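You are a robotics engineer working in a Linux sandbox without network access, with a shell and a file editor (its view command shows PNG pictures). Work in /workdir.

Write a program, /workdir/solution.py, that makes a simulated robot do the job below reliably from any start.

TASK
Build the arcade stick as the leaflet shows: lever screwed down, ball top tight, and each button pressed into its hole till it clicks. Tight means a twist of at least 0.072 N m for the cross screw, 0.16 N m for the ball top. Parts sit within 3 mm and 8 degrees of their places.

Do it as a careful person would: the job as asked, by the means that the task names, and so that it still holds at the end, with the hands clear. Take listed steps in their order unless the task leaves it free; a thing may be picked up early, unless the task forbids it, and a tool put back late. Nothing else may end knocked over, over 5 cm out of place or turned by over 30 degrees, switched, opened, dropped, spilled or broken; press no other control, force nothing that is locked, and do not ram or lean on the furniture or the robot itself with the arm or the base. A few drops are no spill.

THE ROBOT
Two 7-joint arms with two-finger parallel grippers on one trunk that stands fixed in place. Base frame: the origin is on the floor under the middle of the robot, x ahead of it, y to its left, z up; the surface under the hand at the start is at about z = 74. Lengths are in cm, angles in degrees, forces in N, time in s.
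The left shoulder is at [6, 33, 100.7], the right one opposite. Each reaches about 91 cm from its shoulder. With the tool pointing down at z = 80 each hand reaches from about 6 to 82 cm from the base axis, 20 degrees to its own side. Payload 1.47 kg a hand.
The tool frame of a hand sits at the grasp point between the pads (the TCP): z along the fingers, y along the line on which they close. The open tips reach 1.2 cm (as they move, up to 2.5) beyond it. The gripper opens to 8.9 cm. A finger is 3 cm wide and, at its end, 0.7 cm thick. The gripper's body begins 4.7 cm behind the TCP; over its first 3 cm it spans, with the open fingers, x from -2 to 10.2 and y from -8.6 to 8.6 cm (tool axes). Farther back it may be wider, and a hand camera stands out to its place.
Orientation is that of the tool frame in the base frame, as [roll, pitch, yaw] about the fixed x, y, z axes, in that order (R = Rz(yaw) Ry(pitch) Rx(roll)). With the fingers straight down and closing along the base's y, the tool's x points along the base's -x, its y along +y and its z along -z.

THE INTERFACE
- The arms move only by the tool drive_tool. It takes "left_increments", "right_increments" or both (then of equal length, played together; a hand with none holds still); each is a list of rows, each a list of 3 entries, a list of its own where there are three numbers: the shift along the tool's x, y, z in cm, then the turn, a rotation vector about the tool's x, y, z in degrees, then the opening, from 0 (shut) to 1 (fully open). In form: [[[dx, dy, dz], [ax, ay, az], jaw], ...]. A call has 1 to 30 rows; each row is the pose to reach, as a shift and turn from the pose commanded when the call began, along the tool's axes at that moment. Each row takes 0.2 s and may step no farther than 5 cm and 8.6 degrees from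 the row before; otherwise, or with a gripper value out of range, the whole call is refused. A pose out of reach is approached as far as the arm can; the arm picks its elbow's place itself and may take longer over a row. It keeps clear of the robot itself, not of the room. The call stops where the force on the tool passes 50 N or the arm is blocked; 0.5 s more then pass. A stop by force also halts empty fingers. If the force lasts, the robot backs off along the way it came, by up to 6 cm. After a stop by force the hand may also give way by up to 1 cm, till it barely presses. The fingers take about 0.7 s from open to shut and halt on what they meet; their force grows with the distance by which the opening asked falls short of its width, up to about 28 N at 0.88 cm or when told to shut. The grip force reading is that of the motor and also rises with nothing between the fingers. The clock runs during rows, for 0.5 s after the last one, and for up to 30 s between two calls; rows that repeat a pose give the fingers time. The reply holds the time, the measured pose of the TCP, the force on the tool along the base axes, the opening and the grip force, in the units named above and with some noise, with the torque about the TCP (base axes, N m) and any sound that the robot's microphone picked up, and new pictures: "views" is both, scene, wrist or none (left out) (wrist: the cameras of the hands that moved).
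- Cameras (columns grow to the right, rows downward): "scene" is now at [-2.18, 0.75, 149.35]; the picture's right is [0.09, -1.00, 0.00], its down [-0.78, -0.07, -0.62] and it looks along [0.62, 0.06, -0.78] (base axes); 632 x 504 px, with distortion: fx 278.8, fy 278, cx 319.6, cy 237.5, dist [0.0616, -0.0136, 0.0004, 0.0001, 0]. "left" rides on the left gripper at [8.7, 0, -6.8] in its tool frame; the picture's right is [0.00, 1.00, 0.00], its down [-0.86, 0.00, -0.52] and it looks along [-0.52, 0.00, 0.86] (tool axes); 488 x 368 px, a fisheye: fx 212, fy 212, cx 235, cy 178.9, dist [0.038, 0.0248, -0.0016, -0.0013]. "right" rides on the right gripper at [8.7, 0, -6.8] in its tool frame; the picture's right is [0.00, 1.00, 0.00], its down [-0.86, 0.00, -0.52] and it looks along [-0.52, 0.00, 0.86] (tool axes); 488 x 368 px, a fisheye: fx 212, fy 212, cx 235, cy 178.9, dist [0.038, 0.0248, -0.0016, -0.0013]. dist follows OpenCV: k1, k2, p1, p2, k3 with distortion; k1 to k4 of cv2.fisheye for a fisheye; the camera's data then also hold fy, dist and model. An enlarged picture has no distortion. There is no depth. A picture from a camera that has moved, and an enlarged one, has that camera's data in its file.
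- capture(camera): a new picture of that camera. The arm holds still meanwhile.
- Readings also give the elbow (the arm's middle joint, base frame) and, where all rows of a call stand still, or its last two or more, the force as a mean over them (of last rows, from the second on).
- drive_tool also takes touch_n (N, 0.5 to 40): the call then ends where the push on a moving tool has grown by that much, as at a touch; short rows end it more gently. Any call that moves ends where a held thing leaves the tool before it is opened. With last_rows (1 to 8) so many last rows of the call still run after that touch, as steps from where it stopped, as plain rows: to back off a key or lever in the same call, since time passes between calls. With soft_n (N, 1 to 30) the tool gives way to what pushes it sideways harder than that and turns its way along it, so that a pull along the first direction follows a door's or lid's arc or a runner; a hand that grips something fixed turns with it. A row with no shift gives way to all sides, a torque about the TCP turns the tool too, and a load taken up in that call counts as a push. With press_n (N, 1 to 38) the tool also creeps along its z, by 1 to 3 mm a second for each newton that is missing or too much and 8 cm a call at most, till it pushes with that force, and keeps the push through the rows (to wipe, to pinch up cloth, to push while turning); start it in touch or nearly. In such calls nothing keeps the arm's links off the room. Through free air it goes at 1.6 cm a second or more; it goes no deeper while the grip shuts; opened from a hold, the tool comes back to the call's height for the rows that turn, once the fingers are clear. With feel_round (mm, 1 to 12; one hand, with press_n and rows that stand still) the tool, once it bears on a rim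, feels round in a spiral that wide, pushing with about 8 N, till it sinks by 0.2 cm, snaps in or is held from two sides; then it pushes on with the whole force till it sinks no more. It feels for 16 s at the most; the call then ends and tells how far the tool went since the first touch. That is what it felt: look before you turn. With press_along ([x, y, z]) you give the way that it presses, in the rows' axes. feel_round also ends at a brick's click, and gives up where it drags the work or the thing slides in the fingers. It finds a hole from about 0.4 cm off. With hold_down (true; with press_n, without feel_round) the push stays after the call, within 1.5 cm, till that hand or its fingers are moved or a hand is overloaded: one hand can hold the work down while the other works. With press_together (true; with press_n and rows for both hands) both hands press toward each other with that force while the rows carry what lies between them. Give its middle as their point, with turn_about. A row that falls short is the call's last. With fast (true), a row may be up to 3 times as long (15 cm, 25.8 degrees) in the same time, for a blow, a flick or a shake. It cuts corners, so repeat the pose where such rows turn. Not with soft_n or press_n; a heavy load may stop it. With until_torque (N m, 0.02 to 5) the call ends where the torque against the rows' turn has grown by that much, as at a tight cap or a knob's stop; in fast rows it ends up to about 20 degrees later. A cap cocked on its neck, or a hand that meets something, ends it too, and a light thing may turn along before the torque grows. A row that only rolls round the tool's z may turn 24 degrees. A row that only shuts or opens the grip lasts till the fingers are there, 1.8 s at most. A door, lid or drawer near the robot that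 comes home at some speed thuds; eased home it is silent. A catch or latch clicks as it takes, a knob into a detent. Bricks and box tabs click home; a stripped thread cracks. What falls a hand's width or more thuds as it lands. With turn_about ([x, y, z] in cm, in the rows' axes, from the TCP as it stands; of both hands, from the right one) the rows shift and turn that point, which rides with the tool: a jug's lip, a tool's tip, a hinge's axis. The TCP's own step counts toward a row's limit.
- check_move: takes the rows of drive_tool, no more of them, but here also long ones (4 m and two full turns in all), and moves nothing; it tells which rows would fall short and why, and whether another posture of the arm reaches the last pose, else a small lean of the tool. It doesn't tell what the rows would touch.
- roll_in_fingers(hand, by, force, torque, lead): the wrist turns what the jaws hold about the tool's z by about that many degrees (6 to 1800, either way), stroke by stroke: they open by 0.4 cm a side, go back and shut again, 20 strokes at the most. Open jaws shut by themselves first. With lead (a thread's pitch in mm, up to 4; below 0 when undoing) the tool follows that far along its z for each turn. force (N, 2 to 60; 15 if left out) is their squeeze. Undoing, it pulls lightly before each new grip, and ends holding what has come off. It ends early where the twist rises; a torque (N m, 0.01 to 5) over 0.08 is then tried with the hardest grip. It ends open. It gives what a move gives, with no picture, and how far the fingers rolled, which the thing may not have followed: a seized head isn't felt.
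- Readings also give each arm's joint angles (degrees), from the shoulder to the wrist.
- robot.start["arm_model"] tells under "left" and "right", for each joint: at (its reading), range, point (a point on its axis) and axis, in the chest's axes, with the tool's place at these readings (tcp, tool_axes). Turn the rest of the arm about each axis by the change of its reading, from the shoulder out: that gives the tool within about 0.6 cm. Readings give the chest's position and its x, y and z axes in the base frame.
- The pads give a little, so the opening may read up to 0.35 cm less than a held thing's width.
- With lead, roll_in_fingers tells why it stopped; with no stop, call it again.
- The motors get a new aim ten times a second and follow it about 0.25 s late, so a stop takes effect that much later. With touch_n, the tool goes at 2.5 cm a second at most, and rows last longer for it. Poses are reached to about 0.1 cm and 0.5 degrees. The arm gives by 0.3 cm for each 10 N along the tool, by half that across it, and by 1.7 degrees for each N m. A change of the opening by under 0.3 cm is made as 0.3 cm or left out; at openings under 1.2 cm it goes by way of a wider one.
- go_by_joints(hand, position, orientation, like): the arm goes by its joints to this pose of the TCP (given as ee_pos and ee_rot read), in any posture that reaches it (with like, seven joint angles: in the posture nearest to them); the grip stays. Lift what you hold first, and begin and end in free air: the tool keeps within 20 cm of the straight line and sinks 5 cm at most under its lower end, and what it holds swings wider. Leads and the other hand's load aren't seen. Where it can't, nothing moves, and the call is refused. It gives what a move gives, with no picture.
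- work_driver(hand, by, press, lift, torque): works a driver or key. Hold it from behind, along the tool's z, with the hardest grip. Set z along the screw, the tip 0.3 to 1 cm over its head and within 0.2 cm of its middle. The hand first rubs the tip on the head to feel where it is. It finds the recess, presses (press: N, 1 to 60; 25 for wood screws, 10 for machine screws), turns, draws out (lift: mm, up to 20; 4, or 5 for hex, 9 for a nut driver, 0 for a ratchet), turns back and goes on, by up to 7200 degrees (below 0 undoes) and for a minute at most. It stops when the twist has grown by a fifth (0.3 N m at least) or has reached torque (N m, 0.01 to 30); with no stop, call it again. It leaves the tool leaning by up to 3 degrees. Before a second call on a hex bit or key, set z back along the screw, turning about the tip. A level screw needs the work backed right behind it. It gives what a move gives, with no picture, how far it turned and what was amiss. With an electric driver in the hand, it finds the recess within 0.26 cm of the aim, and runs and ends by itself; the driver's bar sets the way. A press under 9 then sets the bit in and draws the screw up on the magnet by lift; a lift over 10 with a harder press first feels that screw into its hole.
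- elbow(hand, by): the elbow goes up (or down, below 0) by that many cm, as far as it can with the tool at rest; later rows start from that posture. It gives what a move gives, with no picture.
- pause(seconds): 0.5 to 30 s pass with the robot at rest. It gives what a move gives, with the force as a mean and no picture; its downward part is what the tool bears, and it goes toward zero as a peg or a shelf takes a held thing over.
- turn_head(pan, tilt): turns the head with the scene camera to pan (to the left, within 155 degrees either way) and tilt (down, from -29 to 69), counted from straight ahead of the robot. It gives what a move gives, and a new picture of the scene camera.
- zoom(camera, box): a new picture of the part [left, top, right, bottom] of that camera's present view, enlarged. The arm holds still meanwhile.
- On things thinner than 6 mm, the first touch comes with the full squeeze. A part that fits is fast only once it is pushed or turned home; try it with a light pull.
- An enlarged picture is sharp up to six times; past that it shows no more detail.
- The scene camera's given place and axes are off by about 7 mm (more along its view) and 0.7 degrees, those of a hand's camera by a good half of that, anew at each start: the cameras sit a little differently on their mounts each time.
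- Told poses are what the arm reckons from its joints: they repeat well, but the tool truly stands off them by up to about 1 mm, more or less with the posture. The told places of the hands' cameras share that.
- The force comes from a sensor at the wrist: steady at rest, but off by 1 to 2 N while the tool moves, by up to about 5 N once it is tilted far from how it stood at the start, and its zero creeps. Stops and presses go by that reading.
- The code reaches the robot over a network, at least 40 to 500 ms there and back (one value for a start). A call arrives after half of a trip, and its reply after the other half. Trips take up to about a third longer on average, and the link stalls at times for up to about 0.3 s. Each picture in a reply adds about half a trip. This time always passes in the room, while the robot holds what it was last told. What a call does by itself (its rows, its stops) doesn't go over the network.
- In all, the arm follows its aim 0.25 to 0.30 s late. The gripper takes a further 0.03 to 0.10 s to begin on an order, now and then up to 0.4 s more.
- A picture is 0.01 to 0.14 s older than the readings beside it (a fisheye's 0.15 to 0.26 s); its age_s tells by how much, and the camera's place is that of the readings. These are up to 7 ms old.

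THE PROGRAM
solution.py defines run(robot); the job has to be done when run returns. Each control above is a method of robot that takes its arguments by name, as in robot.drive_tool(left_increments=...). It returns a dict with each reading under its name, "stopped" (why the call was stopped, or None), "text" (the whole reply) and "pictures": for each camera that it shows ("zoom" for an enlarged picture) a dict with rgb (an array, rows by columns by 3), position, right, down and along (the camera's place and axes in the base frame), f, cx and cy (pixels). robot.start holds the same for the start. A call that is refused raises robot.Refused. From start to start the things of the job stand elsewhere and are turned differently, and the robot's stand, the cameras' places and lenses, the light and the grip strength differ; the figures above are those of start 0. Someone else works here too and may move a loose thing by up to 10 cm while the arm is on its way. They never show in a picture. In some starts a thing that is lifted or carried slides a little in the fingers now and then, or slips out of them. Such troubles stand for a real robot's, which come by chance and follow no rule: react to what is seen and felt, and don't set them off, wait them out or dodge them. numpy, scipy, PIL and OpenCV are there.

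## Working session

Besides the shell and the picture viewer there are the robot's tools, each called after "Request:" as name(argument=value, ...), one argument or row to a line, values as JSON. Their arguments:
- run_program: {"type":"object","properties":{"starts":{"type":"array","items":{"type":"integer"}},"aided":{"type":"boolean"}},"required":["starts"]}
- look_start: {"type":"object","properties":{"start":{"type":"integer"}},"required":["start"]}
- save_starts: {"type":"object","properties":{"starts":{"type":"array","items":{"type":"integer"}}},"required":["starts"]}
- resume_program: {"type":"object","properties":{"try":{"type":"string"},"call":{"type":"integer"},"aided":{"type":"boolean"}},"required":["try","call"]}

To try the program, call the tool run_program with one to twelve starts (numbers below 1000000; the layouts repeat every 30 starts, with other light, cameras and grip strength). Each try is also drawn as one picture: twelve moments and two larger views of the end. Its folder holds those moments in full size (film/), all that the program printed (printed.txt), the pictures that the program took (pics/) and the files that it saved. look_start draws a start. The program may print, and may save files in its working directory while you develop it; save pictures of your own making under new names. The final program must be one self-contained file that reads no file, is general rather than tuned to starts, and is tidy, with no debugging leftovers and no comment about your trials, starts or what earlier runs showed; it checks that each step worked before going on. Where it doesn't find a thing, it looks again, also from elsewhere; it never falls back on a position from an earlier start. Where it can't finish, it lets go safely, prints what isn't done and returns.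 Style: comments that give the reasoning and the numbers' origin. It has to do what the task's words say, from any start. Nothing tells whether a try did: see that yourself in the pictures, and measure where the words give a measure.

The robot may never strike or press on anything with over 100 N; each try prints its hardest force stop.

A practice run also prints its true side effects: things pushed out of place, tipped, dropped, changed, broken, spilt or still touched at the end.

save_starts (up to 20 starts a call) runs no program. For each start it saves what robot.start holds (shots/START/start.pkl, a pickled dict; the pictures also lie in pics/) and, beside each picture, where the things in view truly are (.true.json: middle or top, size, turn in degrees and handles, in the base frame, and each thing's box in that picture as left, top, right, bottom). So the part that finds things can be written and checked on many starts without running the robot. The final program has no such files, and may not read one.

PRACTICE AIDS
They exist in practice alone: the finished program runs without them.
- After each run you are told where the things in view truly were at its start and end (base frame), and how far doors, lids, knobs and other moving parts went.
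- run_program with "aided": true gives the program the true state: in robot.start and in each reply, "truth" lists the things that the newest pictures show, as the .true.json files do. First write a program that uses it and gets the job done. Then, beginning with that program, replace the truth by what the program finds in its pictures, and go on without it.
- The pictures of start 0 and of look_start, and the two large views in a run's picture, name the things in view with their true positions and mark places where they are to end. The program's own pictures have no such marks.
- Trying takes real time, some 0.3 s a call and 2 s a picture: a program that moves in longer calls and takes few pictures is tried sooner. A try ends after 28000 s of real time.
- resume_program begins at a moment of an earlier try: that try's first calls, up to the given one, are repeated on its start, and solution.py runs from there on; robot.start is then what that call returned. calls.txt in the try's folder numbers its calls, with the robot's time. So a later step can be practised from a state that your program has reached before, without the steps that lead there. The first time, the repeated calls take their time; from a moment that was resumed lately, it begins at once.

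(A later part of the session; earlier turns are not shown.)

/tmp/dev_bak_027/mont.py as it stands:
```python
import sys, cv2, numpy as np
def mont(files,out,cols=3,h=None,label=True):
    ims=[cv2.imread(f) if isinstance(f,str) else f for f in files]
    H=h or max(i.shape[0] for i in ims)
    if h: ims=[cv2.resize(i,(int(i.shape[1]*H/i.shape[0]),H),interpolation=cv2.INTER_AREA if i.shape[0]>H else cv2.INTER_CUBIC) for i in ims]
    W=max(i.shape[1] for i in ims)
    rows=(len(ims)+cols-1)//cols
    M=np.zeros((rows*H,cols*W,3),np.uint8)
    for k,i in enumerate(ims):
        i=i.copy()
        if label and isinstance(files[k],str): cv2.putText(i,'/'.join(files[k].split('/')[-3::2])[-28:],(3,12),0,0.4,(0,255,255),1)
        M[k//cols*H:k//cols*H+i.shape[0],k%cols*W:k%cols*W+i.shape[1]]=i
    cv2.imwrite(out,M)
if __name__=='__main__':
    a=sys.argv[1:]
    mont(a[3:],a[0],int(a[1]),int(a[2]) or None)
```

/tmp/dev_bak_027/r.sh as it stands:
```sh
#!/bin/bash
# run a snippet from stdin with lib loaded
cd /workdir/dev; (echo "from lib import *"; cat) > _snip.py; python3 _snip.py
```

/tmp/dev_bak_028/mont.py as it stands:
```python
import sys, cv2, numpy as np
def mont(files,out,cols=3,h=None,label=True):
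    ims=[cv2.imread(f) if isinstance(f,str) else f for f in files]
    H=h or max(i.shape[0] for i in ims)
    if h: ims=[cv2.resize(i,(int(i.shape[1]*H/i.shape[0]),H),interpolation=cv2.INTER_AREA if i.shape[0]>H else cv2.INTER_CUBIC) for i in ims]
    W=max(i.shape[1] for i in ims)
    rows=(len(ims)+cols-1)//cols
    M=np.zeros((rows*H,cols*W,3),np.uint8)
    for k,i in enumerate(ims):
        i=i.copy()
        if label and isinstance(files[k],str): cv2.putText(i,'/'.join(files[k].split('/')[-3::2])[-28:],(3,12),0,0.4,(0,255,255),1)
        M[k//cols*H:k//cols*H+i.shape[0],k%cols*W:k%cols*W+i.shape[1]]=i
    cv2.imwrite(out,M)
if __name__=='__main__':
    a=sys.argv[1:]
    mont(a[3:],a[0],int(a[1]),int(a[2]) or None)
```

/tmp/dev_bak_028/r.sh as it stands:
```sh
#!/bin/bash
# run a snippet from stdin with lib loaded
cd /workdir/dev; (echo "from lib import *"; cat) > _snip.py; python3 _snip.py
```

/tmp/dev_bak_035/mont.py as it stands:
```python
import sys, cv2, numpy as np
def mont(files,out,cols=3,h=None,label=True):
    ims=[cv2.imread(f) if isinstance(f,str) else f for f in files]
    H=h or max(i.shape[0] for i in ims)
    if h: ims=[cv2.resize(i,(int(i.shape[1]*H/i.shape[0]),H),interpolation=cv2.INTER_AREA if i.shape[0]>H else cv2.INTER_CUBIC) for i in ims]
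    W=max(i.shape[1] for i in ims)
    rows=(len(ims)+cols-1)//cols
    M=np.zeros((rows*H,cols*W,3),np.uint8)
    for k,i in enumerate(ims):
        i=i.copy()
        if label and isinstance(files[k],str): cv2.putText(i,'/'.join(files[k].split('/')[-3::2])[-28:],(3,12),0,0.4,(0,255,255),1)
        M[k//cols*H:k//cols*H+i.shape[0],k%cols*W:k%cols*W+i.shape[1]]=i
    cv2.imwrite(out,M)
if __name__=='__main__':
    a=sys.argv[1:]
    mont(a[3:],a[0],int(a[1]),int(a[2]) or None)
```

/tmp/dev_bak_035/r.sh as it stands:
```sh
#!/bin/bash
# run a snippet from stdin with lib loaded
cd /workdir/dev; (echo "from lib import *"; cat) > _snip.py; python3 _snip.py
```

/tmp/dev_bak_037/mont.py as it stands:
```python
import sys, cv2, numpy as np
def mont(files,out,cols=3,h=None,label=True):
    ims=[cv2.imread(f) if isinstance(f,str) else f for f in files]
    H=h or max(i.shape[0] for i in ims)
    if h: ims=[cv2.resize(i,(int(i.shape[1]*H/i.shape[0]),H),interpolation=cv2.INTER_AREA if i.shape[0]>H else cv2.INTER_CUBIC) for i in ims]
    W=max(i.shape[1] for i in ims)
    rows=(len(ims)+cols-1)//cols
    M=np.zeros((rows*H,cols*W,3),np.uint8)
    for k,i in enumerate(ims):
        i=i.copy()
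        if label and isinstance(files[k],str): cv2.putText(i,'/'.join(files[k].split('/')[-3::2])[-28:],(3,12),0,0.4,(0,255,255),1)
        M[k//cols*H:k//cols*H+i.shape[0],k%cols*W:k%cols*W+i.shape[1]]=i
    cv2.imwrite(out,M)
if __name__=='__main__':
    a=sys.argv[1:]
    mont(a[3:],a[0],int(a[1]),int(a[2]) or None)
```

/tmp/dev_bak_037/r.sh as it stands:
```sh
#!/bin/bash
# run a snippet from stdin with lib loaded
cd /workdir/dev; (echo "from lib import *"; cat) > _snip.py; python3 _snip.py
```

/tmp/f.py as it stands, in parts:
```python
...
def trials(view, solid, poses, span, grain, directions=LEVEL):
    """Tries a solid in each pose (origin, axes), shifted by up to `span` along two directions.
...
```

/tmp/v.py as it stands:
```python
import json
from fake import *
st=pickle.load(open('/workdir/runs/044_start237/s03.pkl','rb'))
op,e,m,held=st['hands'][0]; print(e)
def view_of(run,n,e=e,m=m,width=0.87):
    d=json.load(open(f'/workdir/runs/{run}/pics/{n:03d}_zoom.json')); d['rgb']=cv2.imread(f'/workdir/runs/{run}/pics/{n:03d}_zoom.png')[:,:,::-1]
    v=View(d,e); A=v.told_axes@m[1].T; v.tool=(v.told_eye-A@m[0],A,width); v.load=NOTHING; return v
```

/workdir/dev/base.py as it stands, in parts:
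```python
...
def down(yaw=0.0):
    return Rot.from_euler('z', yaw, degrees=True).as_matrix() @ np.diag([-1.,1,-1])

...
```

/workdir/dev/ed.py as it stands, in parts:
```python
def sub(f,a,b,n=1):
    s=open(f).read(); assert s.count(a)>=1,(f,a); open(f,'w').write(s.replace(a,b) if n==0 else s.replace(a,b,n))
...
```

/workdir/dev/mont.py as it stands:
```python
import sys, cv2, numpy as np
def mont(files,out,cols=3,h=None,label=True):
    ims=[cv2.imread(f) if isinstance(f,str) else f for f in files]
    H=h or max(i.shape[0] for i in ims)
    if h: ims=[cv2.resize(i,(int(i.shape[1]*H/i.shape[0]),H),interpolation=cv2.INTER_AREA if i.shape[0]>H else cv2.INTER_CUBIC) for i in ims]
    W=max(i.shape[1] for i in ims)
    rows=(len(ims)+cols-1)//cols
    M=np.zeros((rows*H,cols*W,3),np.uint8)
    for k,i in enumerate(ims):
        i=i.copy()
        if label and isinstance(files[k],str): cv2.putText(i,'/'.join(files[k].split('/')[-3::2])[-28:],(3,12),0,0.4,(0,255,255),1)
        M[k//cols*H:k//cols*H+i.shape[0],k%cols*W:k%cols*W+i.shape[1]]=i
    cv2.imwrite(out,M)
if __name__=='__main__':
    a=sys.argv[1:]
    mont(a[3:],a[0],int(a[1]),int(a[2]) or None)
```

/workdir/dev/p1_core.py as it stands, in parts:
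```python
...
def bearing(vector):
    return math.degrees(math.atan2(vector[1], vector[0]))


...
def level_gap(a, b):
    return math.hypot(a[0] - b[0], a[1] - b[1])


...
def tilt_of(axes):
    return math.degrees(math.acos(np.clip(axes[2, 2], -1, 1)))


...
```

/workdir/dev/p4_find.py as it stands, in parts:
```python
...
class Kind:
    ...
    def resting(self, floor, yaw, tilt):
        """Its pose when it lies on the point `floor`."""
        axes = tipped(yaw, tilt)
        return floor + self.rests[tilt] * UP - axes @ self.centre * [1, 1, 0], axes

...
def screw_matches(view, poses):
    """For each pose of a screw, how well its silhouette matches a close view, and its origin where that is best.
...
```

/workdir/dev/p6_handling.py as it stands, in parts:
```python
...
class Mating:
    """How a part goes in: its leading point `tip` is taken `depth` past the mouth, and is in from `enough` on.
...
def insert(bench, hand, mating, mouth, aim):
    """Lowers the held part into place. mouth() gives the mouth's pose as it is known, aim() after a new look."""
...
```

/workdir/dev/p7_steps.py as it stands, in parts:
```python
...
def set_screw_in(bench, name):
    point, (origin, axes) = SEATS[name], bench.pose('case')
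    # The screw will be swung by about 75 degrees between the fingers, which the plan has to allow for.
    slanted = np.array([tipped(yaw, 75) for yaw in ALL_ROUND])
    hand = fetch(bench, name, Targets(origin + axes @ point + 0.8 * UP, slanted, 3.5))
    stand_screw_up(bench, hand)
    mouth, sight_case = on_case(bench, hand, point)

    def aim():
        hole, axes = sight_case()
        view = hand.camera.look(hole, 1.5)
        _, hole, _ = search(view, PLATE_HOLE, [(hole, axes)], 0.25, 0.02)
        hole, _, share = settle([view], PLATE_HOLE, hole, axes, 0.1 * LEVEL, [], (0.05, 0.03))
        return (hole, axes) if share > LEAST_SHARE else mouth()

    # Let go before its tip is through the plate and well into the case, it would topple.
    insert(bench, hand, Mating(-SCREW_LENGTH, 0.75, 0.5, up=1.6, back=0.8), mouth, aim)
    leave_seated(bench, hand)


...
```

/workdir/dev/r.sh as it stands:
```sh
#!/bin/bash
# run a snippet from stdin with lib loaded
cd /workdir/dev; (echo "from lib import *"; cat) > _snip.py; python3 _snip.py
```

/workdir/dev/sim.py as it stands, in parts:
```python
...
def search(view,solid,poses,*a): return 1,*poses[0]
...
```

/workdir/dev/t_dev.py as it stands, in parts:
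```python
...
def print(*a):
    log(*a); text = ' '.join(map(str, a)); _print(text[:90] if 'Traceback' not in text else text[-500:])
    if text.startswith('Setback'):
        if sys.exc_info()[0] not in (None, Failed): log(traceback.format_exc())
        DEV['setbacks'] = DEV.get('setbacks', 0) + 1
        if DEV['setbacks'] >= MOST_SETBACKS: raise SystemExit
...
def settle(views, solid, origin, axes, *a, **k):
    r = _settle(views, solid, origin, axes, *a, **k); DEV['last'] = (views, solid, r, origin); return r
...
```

```bash
cd /workdir/dev && sed -n 215,486p p1_core.py
```

```text
        """Positions and axes of an array of polar poses."""
        flat = polar.reshape(-1, 6)
        round_shoulder = turn(flat[:, :1] * UP)
        position = self.shoulder * [1, 1, 0] + round_shoulder[:, :, 0] * flat[:, 1:2] + flat[:, 2:3] * UP
        axes = round_shoulder @ turn(np.c_[flat[:, 3:5], np.zeros(len(flat))]) @ turn(flat[:, 5:] * UP)
        shape = polar.shape[:-1]
        return position.reshape(*shape, 3), (axes @ tool_axes(0)).reshape(*shape, 3, 3)

    def upright_postures(self, position, axes):
        """Postures with the elbow up that reach these poses, and how far each falls short."""
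        polar = np.array([self.polar(p, a) for p, a in zip(position, axes)])
        seed = np.tile([0.0, 15, 0, 95, 0, 70, 0], (len(polar), 1))
        seed[:, 0], seed[:, 6] = -self.side * polar[:, 0], self.side * polar[:, 5]
        return self.solve(seed, position, axes, 25)

    def strained(self, joints):
        """True where a joint is within 4 degrees of its end, or the arm nearly straight (J4 near 23) or folded."""
        return ((joints < self.low + 4) | (joints > self.high - 4)).any(-1) | (joints[..., 3] < 38) | (joints[..., 3] > 168)

    def spheres(self, joints, on_tool):
        """Centres and radii of the arm's spheres, followed by those of `on_tool`."""
        rotations, shifts = self.links(joints)
        link = np.r_[ARM_SPHERES[:, 0].astype(int), np.full(len(on_tool), 6)]
        at_zero = np.vstack([self.shoulder + ARM_SPHERES[:, 1:4] * [1, self.side, 1],
                             self.tcp + on_tool[:, :3] @ self.tool.T])
        centres = np.einsum('nsab,sb->nsa', rotations[:, link], at_zero) + shifts[:, link]
        return centres, np.r_[ARM_SPHERES[:, 4], on_tool[:, 3]]


# ---------------------------------------------------------------- moving a hand

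NOTHING = np.zeros((0, 4))
TRAVEL_MARGIN = 1.5     # room kept round the hand on its way; things are mapped to about 0.7 cm


class Hand:
    """One arm with its gripper: plans clear paths and drives them."""

    def __init__(self, robot, name, room, partings):
        self.robot, self.name, self.room, self.partings = robot, name, room, partings
        self.arm = Arm(robot.start['arm_model'][name], np.array(robot.start['chest position']))
        self.opening = FULL_OPEN    # the opening last asked for
        self.held = None            # the Held part, if any
        self.partner = None         # the other hand; only one works at a time
        self.heard = ''             # the sounds since this was last emptied
        self.read(robot.start)

    def read(self, reply):
        def value(key):
            return np.array(reply[f'{self.name}_{key}'], float)
        self.reply, self.position, self.joints = reply, value('ee_pos'), value('joint angles')
        self.axes = Rotation.from_euler('xyz', value('ee_rot'), degrees=True).as_matrix()
        self.width, self.force = float(value('width')), value('force')
        self.heard += str(reply.get('heard') or '')
        return reply

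    def to_base(self, point):
        return self.position + self.axes @ point

    def to_tool(self, point):
        return (point - self.position) @ self.axes

    def part_with(self):
        """Notes that the held part is gone, and returns its name."""
        held, self.held = self.held, None
        self.partings.insert(0, (held.name, held.pose(self)[0]))
        return held.name

    # ---- driving

    def rows(self, positions, spins):
        """Rows through these positions. They count from the measured pose, so errors don't add up."""
        jaw = float(np.clip(self.opening / FULL_OPEN, 0, 1))
        return {self.name + '_increments': [[self.to_tool(p).tolist(), s.tolist(), jaw] for p, s in zip(positions, spins)]}

    def drive(self, positions, axes, **options):
        """Drives through the poses, 30 rows to a call. Returns why it stopped, or None."""
        for first in range(0, len(positions), 30):
            rows = self.rows(positions[first:first + 30], turn_of(self.axes.T @ axes[first:first + 30]))
            try:
                reply = self.read(self.robot.drive_tool(**rows, **options))
            except self.robot.Refused as refusal:
                raise Failed(f'the {self.name} hand is not where it should be: {refusal}') from None
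            stopped = reply['stopped'] or 'out of reach' in reply['text'] and 'a pose was out of reach'
            if stopped and self.held and 'left the tool' in stopped:
                raise Failed(f'the {self.part_with()} has slipped out of the fingers')
            if stopped:
                return stopped
        return None

    def reaches(self, positions, axes):
        """The robot's own word on a path, for it also knows where it would meet itself. It takes 30 long rows."""
        spins = turn_of(self.axes.T @ axes)
        for before, spin in zip(spins[:-1], spins[1:]):
            if np.linalg.norm(spin - before) > 180:     # past half a turn it has to be told to go on the same way
                spin -= 360 * unit(spin)
        picked = np.linspace(len(positions) - 1, 0, min(30, len(positions))).round().astype(int)[::-1]
        try:
            return 'fall short' not in self.robot.check_move(**self.rows(positions[picked], spins[picked]))['text']
        except self.robot.Refused:
            return False

    def line(self, position, axes=None, step=2.0, about=np.zeros(3)):
        """Poses on the straight way from here; the tool point `about` goes straight while the tool turns."""
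        axes = self.axes if axes is None else axes
        start, end, spin = self.to_base(about), position + axes @ about, turn_of(self.axes.T @ axes)
        count = max(1, math.ceil(np.linalg.norm(end - start) / step), math.ceil(np.linalg.norm(spin) / 7))
        share = np.arange(1, count + 1)[:, None] / count
        turned = self.axes @ turn(share * spin)
        return start + share * (end - start) - turned @ about, turned

    def move(self, position, axes=None, step=2.0, about=np.zeros(3), **options):
        return self.drive(*self.line(position, axes, step, about), **options)

    def lower(self, position, axes, slowly, touch_n):
        """Goes down to a pose, or till it touches. A stop comes 0.25 s late, so the last stretch is slow."""
        # The wrist may have come to lie either way round, so the links are checked as they really stand.
        if np.min(self.clearances(self.arm.solve(self.joints, position, axes, 8)[0], NOTHING)) < -0.3:
            raise Failed(f'the {self.name} arm would come down on something')
        heights = np.arange(self.position[2] - position[2] - 0.5, slowly, -0.5)
        heights = np.r_[heights, np.arange(slowly, 0.01, -0.12), 0]
        return self.drive(position + np.outer(heights, UP), [axes] * len(heights), touch_n=touch_n)

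    def shift(self, by, **options):
        return self.move(self.position + by, **options)

    def hold(self, rows=3, **options):
        return self.drive([self.position] * rows, [self.axes] * rows, **options)

    def set_opening(self, width):
        self.opening = width
        self.hold(4)
        return self.width

    # ---- planning

    def clearances(self, joints, on_tool, skip=()):
        """For each posture, how near the arm and the spheres on its tool come to the things, and to the table."""
        centres, radii = self.arm.spheres(joints, on_tool)
        body = np.linalg.norm((centres - self.partner.arm.shoulder)[..., :2], axis=2) - 10      # the other arm's upper part
        return (np.minimum(self.room.distance(centres, skip), body) - radii).min(1), (centres[..., 2] - TABLE - radii).min(1)

    def rate(self, positions, axes, width, load=NOTHING, skip=()):
        """Clearance from the things at each pose with the elbow up; minus infinity where the pose can't be had."""
        joints, short = self.arm.upright_postures(positions, axes)
        things, table = self.clearances(joints, np.vstack([hand_spheres(width), load]), skip)
        return np.where((short < 0.05) & ~self.arm.strained(joints) & (table > 0.3), things, -np.inf)

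    def rehearse(self, positions, axes):
        """Postures along several paths (path, pose, ...) from here, and which paths can be followed."""
        joints, along = np.tile(self.joints, (len(positions), 1)), []
        able = np.ones(len(positions), bool)
        for k in range(positions.shape[1]):
            joints, short = self.arm.solve(joints, positions[:, k], axes[:, k], 3)
            # Where the wrist is nearly straight it has far to turn, and the robot takes its time over that.
            able &= short < np.where(np.abs(joints[:, 5]) < 15, 1.5, 0.3)
            able &= ((joints > self.arm.low + 1) & (joints < self.arm.high - 1)).all(1)
            along.append(joints)
        return np.stack(along, 1), able & (short < 0.3) & ~self.arm.strained(joints)

    def routes(self, goal):
        """Ways to a polar pose: straight, or up, round the shoulder and down, at several heights."""
        here = self.arm.polar(self.position, self.axes, self.joints[6])
        yield np.linspace(here, goal, 6)
        leaning = [math.hypot(*end[3:5]) > 18 for end in (here, goal)]
        for height, furthest, righted in itertools.product((84, 88, 93, 98, 104, 110), (80, 60, 48, 36), {False, *leaning}):
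            if height < max(here[2], goal[2]) - 5 or 80 > furthest > max(here[1], goal[1]):
                continue
            corners = np.array([here, here, here, goal, goal, goal])
            corners[2:4, 2] = np.maximum(corners[2:4, 2], height)
            corners[2:4, 1] = np.minimum(corners[2:4, 1], furthest)
            # A hand that leans runs out of reach as it rises, or its wrist comes straight and flips over.
            corners[2:4, 3:5] *= not righted
            for end, inner, leans in zip((1, 4), (2, 3), leaning):
                # Leave and arrive straight up and down, for as long as the arm can.
                rise = 3 if leans and righted else 99 if corners[end, 1] < 62 else 5
                corners[end, 2] = min(corners[inner, 2], corners[end, 2] + rise)
            yield corners

    @staticmethod
    def detours(routes):
        """The routes over again, with the two corners next to one end pushed aside by chance, to get round the driver."""
        chance = np.random.default_rng(0)
        for k in chance.integers(len(routes), size=160):
            corners, first = routes[k].copy(), chance.choice([1, 3])
            corners[first:first + 2] += chance.normal(size=6) * [10, 5, 3, 10, 10, 25] + chance.normal(size=(2, 6)) * 2
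            yield corners

    @staticmethod
    def sample(corners):
        """Polar poses along the corners, no farther apart than one row may step."""
        poses = []
        for a, b in zip(corners[:-1], corners[1:]):
            change = np.abs(b - a)
            shift = math.hypot(math.radians(change[0]) * max(a[1], b[1]), change[1], change[2])
            spin = abs(b[0] - a[0] + b[5] - a[5]) + math.hypot(change[3], change[4])
            spin += change[0] * math.radians(max(math.hypot(a[3], a[4]), math.hypot(b[3], b[4])))
            count = math.ceil(max(shift / 3.5, spin / 7.5) - 1e-6)
            poses += [a + (b - a) * k / count for k in range(1, count + 1)]
        return np.array(poses or [corners[-1]])

    def plan(self, position, axes, sink=0.0):
        """A clear path to a pose, as positions and axes, that leaves the arm room to `sink` there; None if there is none."""
        posture = self.arm.upright_postures(position[None], axes[None])[0][0]
        routes = list(self.routes(self.arm.polar(position, axes, posture[6])))
        return self.shortest(routes, posture, sink) or self.shortest(self.detours(routes), posture, sink)

    def shortest(self, routes, posture, sink):
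        """The shortest of these routes that is clear, if possible one that flips no joint over from `posture`."""
        paths = sorted(map(self.sample, routes), key=len)
        longest = len(paths[-1])
        positions, turned = self.arm.poses(np.array([np.pad(p, ((0, longest - len(p)), (0, 0)), 'edge') for p in paths]))
        joints, able = self.rehearse(positions, turned)
        sunk = self.arm.solve(joints[:, -1], positions[:, -1] - sink * UP, turned[:, -1], 5)[0]
        able &= np.minimum(*self.clearances(sunk, NOTHING)) > 0.2
        on_tool = np.vstack([hand_spheres(self.width), self.held.spheres()]) if self.held else hand_spheres(self.opening)
        flipped = (np.abs(joints[:, -1] - posture) > 90).any(1)
        for k in np.r_[np.flatnonzero(able & ~flipped), np.flatnonzero(able & flipped)]:
            count = len(paths[k])
            steps = np.vstack([self.joints, joints[k, :count]])
            halves = np.linspace(0, count, 2 * count + 1)
            postures = np.array([np.interp(halves, range(count + 1), angles) for angles in steps.T]).T
            clear = np.minimum(*self.clearances(postures, on_tool))
            # The full margin can't be had right at the ends, which lie close to the work.
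            asked = np.minimum.reduce([np.full(len(halves), TRAVEL_MARGIN), clear[0] - 0.3 + 0.2 * halves,
                                       max(clear[-1], 0.2) - 0.1 + 0.2 * (count - halves)])
            if (clear >= asked).all() and self.reaches(positions[k, :count], turned[k, :count]):
                return positions[k, :count], turned[k, :count]
        return None

    def travel(self, position, axes, sink=0.0):
        """Goes to a pose by a clear path, if need be by way of the rest pose. False if there is no way."""
        if not self.partner.rest():
            raise Failed(f'the {self.partner.name} hand cannot get out of the way')
        path = self.plan(position, axes, sink)
        if path is None and self.rest():
            path = self.plan(position, axes, sink)
        if path is None:
            return False
        stopped = self.drive(*path)
        if stopped:
            raise Failed(f'the {self.name} hand did not get through: {stopped}')
        return True

    def go(self, position, axes, sink=0.0):
        if not self.travel(position, axes, sink):
            raise NoWay(f'the {self.name} hand finds no clear way')

    def rest(self):
        """Goes high up beside the table's middle, out of the other arm's and the head camera's way.

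        Rows let the elbow wander, so there it is set upright again.
        """
        position = self.arm.shoulder + 26 * heading(32 * self.arm.side)
        position[2] = 108
        axes = tool_axes(32 * self.arm.side)
        path = self.plan(position, axes) if np.linalg.norm(position - self.position) > 2 else ([], [])
        if path is None:
            # With its wrist flipped the arm may not get there by rows, so it rises clear and goes on by its joints.
            here = self.arm.polar(self.position, self.axes)
            for corner in (here + [0, 0, 5, 0, 0, 0], [here[0], min(here[1], 55), 108, 0, 0, here[5]]):
                self.move(*self.arm.poses(np.array(corner)), touch_n=5)
        elif self.drive(*path):
            return False
        like = self.arm.upright_postures(position[None], axes[None])[0][0]
        for _ in range(3):      # the robot's own search for a way does not always succeed at once
            if np.abs(like - self.joints).max() > 12 and self.position[2] > 103:
                with contextlib.suppress(self.robot.Refused):
                    self.read(self.robot.go_by_joints(
                        hand=self.name, position=position.tolist(), like=like.tolist(),
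                        orientation=Rotation.from_matrix(axes).as_euler('xyz', degrees=True).tolist()))
        return np.linalg.norm(position - self.position) < 2
```

```bash
cd /workdir/dev && cat p3_parts.py | sed -n 1,150p | grep -n -i -E "screw|plate" ; cat /workdir/solution.py | tail -40
```

```text
10:SCREW_HOLES = [SQUARE_HOLE + [0, 3.4, 0], SQUARE_HOLE - [0, 3.4, 0]]
24:        holes += [circle(place, 0.25, count=10) for place in SCREW_HOLES]
29:# The lever's frame lies under its foot, with y along the plate.
30:PLATE_TOP, PLATE_WIDTH, PLATE_LENGTH = 3.25, 4.4, 8.8
32:PLATE_OUTLINE = np.vstack([rectangle(PLATE_TOP * UP, PLATE_WIDTH, PLATE_LENGTH, np.eye(3), 14)]
33:                          + [circle(np.array([0, y, PLATE_TOP]), 0.3, count=12) for y in (-3.4, 3.4)])
34:LEVER = Solid([(PLATE_TOP, 3.45, 0.9), (3.45, 6.35, 0.45), (6.35, LEVER_HEIGHT, 0.3)], [(3.45, 0.9), (6.35, 0.45)],
35:              [((-2.2, -4.4, 3.0), (2.2, 4.4, PLATE_TOP))], PLATE_OUTLINE)
36:PLATE_HOLE = Solid(lines=circle(np.zeros(3), 0.3, count=24), rising=1)
38:# A screw's frame lies under its head, with z from the tip to the head. Lying, it rests on the head's
40:SCREW_LENGTH, HEAD_RADIUS = 1.4, 0.448
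41:SCREW = Solid([(-1.27, 0, 0.236), (0, 0.28, HEAD_RADIUS), (0.28, 0.423, 0.368)],
def show(tag,robot,r):
    c=robot.capture(camera='left')
    t=c['truth']; t=t['things'] if isinstance(t,dict) else t
    print(tag,r['left_ee_pos'],r['left_force'],r['left_width'],r['left_finger_force'],str(r['stopped'])[:30],[(x['centre'],x['tilt']) for x in t if x['name']=='cross screw' and x['centre'][2]>78])
def run(robot):
    show('start',robot,robot.start)
    for k in range(6):
        r=robot.drive_tool(left_increments=[[[0,0,0.08],[0,0,0],0]]*3)
        show('down',robot,r)
        if r['left_force'][2]>4: break
    r=robot.drive_tool(left_increments=[[[0,0,-0.1],[0,0,0],0]]*3); show('up',robot,r)
    r=robot.drive_tool(left_increments=[[[0,0,0],[0,0,0],1.78/8.88]]*4); show('open',robot,r)
```

```bash
cd /workdir/dev && cat ed.py && cat sims.sh && python3 - <<'E'
from ed import *
sub('p7_steps.py','''    # Let go before its tip is through the plate and well into the case, it would topple.
    insert(bench, hand, Mating(-SCREW_LENGTH, 0.75, 0.5, up=1.6, back=0.8), mouth, aim)''','''    # Let go any higher, it may topple, so it is lowered till it stands on the thread, about 0.87 down.
    insert(bench, hand, Mating(-SCREW_LENGTH, 1.05, 0.55, up=1.6, back=0.8), mouth, aim)''')
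E
grep -n "0.87 down" p7_steps.py
```

```text
def sub(f,a,b,n=1):
    s=open(f).read(); assert s.count(a)>=1,(f,a); open(f,'w').write(s.replace(a,b) if n==0 else s.replace(a,b,n))
def between(f,a,b,new):
    s=open(f).read(); i=s.index(a); j=s.index(b,i) if b else len(s); open(f,'w').write(s[:i]+new+s[j:])
#!/bin/bash
# sims.sh seed
export OMP_NUM_THREADS=1 OPENBLAS_NUM_THREADS=1
cd /workdir/dev
python3 sim.py $1 $(seq 0 2 29) > /tmp/sim/a$1.txt 2>&1 &
python3 sim.py $1 $(seq 1 2 29) > /tmp/sim/b$1.txt 2>&1
wait
cat /tmp/sim/a$1.txt /tmp/sim/b$1.txt | sort -n | awk '{ if (NF>8 || $2!="OK") print substr($0,1,420); else n++ } END {print n, "clean"}'
188:    # Let go any higher, it may topple, so it is lowered till it stands on the thread, about 0.87 down.
```

```bash
cd /workdir/dev && python3 mont.py /tmp/m.png 4 380 ../runs/043_start237/pics/{490,494,508,512}_zoom.png && echo ok
```

```text
ok
```

View /tmp/m.png

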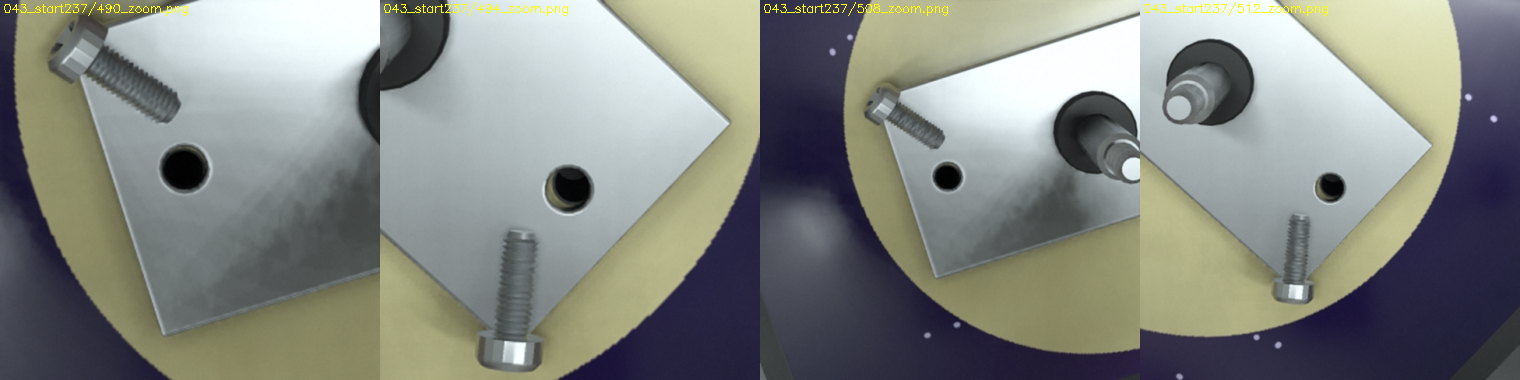

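```bash
cd /workdir/dev && (cat /tmp/v.py; cat <<'E'
import time
kind=KINDS['first screw']
top=CASE_TOP+0.25
print(CASE_TOP, top)
for pair,place,span in (((508,512),np.array([47.0,6.7,top]),3.0),((490,494),np.array([48.5,6.5,top]),1.2),((508,512),np.array([45.0,0.3,top]),2.0)):
    views=[view_of('043_start237',n) for n in pair]
    for v in views: v.floor=top-0.4
    for grain in (0.08,0.05):
        t=time.time()
        poses=[kind.resting(place,yaw,80) for yaw in range(0,360,6)]
        options=list(zip(*(trials(view,kind.solid,poses,span,grain) for view in views)))
        option=max(options,key=lambda m:np.mean([s for s,_,_ in m])-0.15*min(level_gap(m[0][1],m[-1][1]),1))
        print(pair,grain,[(round(s,2),o.round(2)) for s,o,a in option],bearing(option[0][2][:,2]),round(time.time()-t,1))
        _,origin,axes=max(option,key=lambda m:m[0])
        for label,zs,turns in (('generic',0.05,[3*UP]),('free',0.15,[3*UP,5*axes[:,1]])):
            o,a,_=settle(views,kind.solid,origin,axes,np.diag([0.2,0.2,zs]),turns,(0.3,0.15,0.08) if label=='generic' else (0.15,0.08,0.04),kind.middle)
            shares=[settle([view],kind.solid,search(view,kind.solid,[(o,a)],0.3,0.05)[1],a,0.08*np.eye(3),[],(0.12,0.06))[2] for view in views]
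            print('   ',label,o.round(2),round(tilt_of(a)),round(bearing(a[:,2])),np.round(shares,2))
E
) | ./r.sh
```

```text
[ 0.126  0.123  0.132 -0.027 -0.06   0.289]
79.2 79.45
(508, 512) 0.08 [(0.38, array([49.04,  6.94, 79.9 ])), (0.32, array([49.04,  6.94, 79.9 ]))] 24.0 1.8
    generic [49.01  6.9  79.93] 80 22 [0.7  0.76]
    free [49.    6.9  79.95] 81 22 [0.72 0.76]
(508, 512) 0.05 [(0.36, array([49.11,  6.96, 79.9 ])), (0.37, array([49.06,  6.96, 79.9 ]))] 24.0 3.8
    generic [49.01  6.9  79.93] 80 22 [0.71 0.73]
    free [49.07  6.92 79.97] 76 21 [0.73 0.  ]
(490, 494) 0.08 [(0.31, array([48.1 ,  8.09, 79.9 ])), (0.49, array([47.86,  8.09, 79.9 ]))] 78.0 0.5
    generic [47.8   8.14 79.91] 80 78 [0.31 0.22]
    free [47.81  8.14 79.93] 80 76 [0.3  0.24]
(490, 494) 0.05 [(0.42, array([48.54,  6.51, 79.9 ])), (0.33, array([48.24,  6.41, 79.9 ]))] 114.00000000000001 0.7
    generic [48.58  6.57 79.89] 80 115 [0.49 0.4 ]
    free [48.52  6.53 79.91] 81 114 [0.47 0.35]
(508, 512) 0.08 [(0.19, array([45.92,  2.29, 79.9 ])), (0.22, array([46.  ,  2.29, 79.9 ]))] 84.0 0.7
    generic [45.91  2.22 79.89] 80 83 [0.33 0.22]
    free [45.94  2.28 79.96] 75 83 [0.23 0.19]
(508, 512) 0.05 [(0.13, array([45.52,  1.26, 79.9 ])), (0.15, array([45.62,  1.31, 79.9 ]))] -102.00000000000003 1.3
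    generic [45.58  1.31 79.91] 80 -102 [1.   0.37]
    free [45.55  1.33 79.93] 84 -103 [1.   0.46]
```

```bash
cd /workdir/dev && (cat /tmp/v.py; cat <<'E'
import time
kind=KINDS['first screw']
top=CASE_TOP+0.25
for pair,place,span in (((508,512),np.array([47.0,6.7,top]),3.0),((490,494),np.array([48.5,6.5,top]),1.2),((508,512),np.array([45.0,0.3,top]),2.0),((508,512),np.array([46.0,3.4,top]),1.5),((508,512),np.array([46.5,7,top]),1.0)):
    views=[view_of('043_start237',n,width=8.88) for n in pair]
    for v in views: v.floor=top-0.1
    for grain in (0.08,):
        t=time.time()
        poses=[kind.resting(place,yaw,80) for yaw in range(0,360,6)]
        options=list(zip(*(trials(view,kind.solid,poses,span,grain) for view in views)))
        option=max(options,key=lambda m:np.mean([s for s,_,_ in m])-0.15*min(level_gap(m[0][1],m[-1][1]),1))
        print(pair,grain,[(round(s,2),o.round(2)) for s,o,a in option],bearing(option[0][2][:,2]),round(time.time()-t,1))
        _,origin,axes=max(option,key=lambda m:m[0])
        for label,zs,turns in (('generic',0.05,[3*UP]),):
            o,a,_=settle(views,kind.solid,origin,axes,np.diag([0.2,0.2,zs]),turns,(0.3,0.15,0.08) if label=='generic' else (0.15,0.08,0.04),kind.middle)
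            shares=[settle([view],kind.solid,search(view,kind.solid,[(o,a)],0.3,0.05)[1],a,0.08*np.eye(3),[],(0.12,0.06))[2] for view in views]
            print('   ',label,o.round(2),round(tilt_of(a)),round(bearing(a[:,2])),np.round(shares,2))
E
) | ./r.sh; grep -n -i "screw" ../runs/043_start237/printed.txt | head; ls ../runs/043_start237
```

```text
[ 0.126  0.123  0.132 -0.027 -0.06   0.289]
(508, 512) 0.08 [(0.34, array([47.24,  8.29, 79.9 ])), (0.38, array([47.32,  8.29, 79.9 ]))] 78.0 2.2
    generic [47.25  8.22 79.89] 80 80 [0.4  0.27]
(490, 494) 0.08 [(0.36, array([49.18,  7.06, 79.9 ])), (0.34, array([49.1 ,  6.98, 79.9 ]))] 24.0 0.5
    generic [49.07  6.96 79.95] 80 22 [0.51 0.79]
(508, 512) 0.08 [(0.19, array([45.92,  2.29, 79.9 ])), (0.22, array([46.  ,  2.29, 79.9 ]))] 84.0 0.7
    generic [45.91  2.22 79.89] 80 83 [0.33 0.22]
(508, 512) 0.08 [(0.35, array([46.16,  2.93, 79.9 ])), (0.32, array([46.24,  2.93, 79.9 ]))] -78.0 0.7
    generic [46.11  2.99 79.9 ] 80 -78 [0.44 0.51]
(508, 512) 0.08 [(0.41, array([46.9 ,  8.35, 79.9 ])), (0.41, array([46.74,  8.35, 79.9 ]))] 89.99999999999999 0.4
    generic [46.72  8.27 79.9 ] 80 89 [0.29 0.24]
1:Setback: the first screw has not dropped into its place.
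2:Setback: the second screw is nowhere to be seen.
3:Setback: the second screw is nowhere to be seen.
4:Setback: the second screw is nowhere to be seen.
5:Setback: the second screw is nowhere to be seen.
6:Setback: the second screw is nowhere to be seen.
7:Setback: the second screw is nowhere to be seen.
8:Not done: set the second screw in; drive the first screw; drive the second screw; put the driver back; put the washer on; screw the ball top on; set the white button in; press the white button home; set the grey button in; press the grey button home; set the red button in; press the red button home; set the yellow button in; press the yellow button home; set the green button in; press the green button home; set the blue button in; press the blue button home; set the orange button in; press the orange button home; set the pink button in; press the pink button home.
calls.txt
film
film.png
pics
printed.txt
solution.py
```

```bash
cd /workdir/dev && (cat /tmp/v.py; cat <<'E'
import time
kind=KINDS['first screw']
top=CASE_TOP+0.25
for pair,place,span in (((508,512),np.array([47.0,6.7,top]),3.0),((490,494),np.array([47.0,6.7,top]),1.2)):
    views=[view_of('043_start237',n,width=8.88) for n in pair]
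    for v in views: v.floor=top-0.1
    poses=[kind.resting(place,yaw,80) for yaw in range(0,360,6)]
    t=time.time()
    for v in views:
        ms=sorted(screw_matches(v,poses),key=lambda m:-m[0])
        print(pair,[(round(s,2),o[:2].round(1).tolist(),round(bearing(a[:,2]))) for s,o,a in ms[:12]])
    options=list(zip(*(screw_matches(view,poses) for view in views)))
    options.sort(key=lambda m:-(np.mean([s for s,_,_ in m])-0.15*min(level_gap(m[0][1],m[-1][1]),1)))
    for option in options[:8]:
        _,origin,axes=max(option,key=lambda m:m[0])
        o,a,_=settle(views,kind.solid,origin,axes,np.diag([0.2,0.2,0.05]),[3*UP],(0.3,0.15,0.08),kind.middle)
        shares=[settle([view],kind.solid,search(view,kind.solid,[(o,a)],0.3,0.05)[1],a,0.08*np.eye(3),[],(0.12,0.06))[2] for view in views]
        print('   ',[round(s,2) for s,_,_ in option],o.round(2),round(bearing(a[:,2])),np.round(shares,2))
    print(time.time()-t)
E
) | ./r.sh
```

```text
[ 0.126  0.123  0.132 -0.027 -0.06   0.289]
(508, 512) [(0.56, [47.1, 6.6], 174), (0.56, [47.1, 6.7], 168), (0.56, [47.2, 6.6], 180), (0.54, [48.0, 6.6], -6), (0.54, [48.0, 6.6], 0), (0.53, [47.9, 6.5], -12), (0.53, [48.9, 4.9], 66), (0.53, [47.1, 6.7], 162), (0.53, [48.9, 4.9], 72), (0.52, [47.2, 6.5], -174), (0.52, [49.0, 4.9], 60), (0.52, [48.7, 4.1], -96)]
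(508, 512) [(0.62, [47.1, 6.6], 174), (0.61, [47.1, 6.6], 180), (0.6, [49.1, 6.9], 18), (0.6, [49.1, 7.0], 24), (0.6, [47.1, 6.7], 168), (0.6, [49.5, 7.3], 162), (0.59, [49.6, 7.3], 156), (0.58, [47.9, 6.5], -12), (0.58, [49.4, 7.0], -174), (0.58, [47.9, 6.6], -6), (0.57, [49.0, 7.0], 30), (0.57, [49.1, 6.8], 12)]
    [0.56, 0.62] [47.14  6.56 79.86] 176 [0.29 0.28]
    [0.56, 0.6] [47.18  6.71 79.87] 166 [0.23 0.21]
    [0.56, 0.61] [47.13  6.56 79.85] -180 [0.31 0.22]
    [0.53, 0.58] [47.92  6.53 79.9 ] -11 [0.4  0.28]
    [0.54, 0.58] [47.94  6.65 79.89] -6 [0.34 0.25]
    [0.54, 0.56] [47.96  6.71 79.89] -1 [0.41 0.32]
    [0.52, 0.6] [49.05  6.91 79.93] 21 [0.81 0.88]
    [0.5, 0.57] [47.91  6.46 79.9 ] -17 [0.39 0.22]
1.4129607677459717
(490, 494) [(0.54, [47.2, 6.7], 174), (0.54, [47.2, 6.7], 180), (0.54, [47.2, 6.7], 168), (0.53, [48.0, 6.6], -6), (0.52, [48.0, 6.7], 0), (0.52, [48.0, 6.6], -12), (0.51, [47.2, 6.6], -174), (0.51, [47.2, 6.7], 162), (0.5, [48.0, 6.8], 6), (0.49, [47.9, 6.5], -18), (0.48, [47.2, 6.8], 156), (0.47, [48.1, 6.8], 12)]
(490, 494) [(0.62, [47.1, 6.7], 174), (0.61, [47.1, 6.7], 168), (0.6, [47.1, 6.6], 180), (0.58, [47.0, 6.7], 162), (0.58, [47.8, 6.5], -12), (0.57, [47.8, 6.6], -6), (0.57, [49.1, 6.9], 24), (0.57, [49.1, 6.9], 18), (0.56, [47.8, 6.5], -18), (0.56, [47.9, 6.6], 0), (0.56, [47.1, 6.6], -174), (0.55, [47.1, 6.7], 156)]
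    [0.54, 0.62] [47.14  6.6  79.85] 177 [0.21 0.27]
    [0.54, 0.61] [47.17  6.72 79.87] 168 [0.24 0.17]
    [0.54, 0.6] [47.14  6.59 79.84] 180 [0.25 0.23]
    [0.53, 0.57] [47.93  6.71 79.9 ] -5 [0.31 0.23]
    [0.52, 0.58] [47.9   6.57 79.92] -12 [0.27 0.32]
    [0.51, 0.58] [47.18  6.77 79.85] 163 [0.11 0.2 ]
    [0.52, 0.56] [47.97  6.74 79.88] 0 [0.44 0.23]
    [0.51, 0.56] [47.16  6.58 79.86] -176 [0.31 0.27]
1.3483145236968994
```

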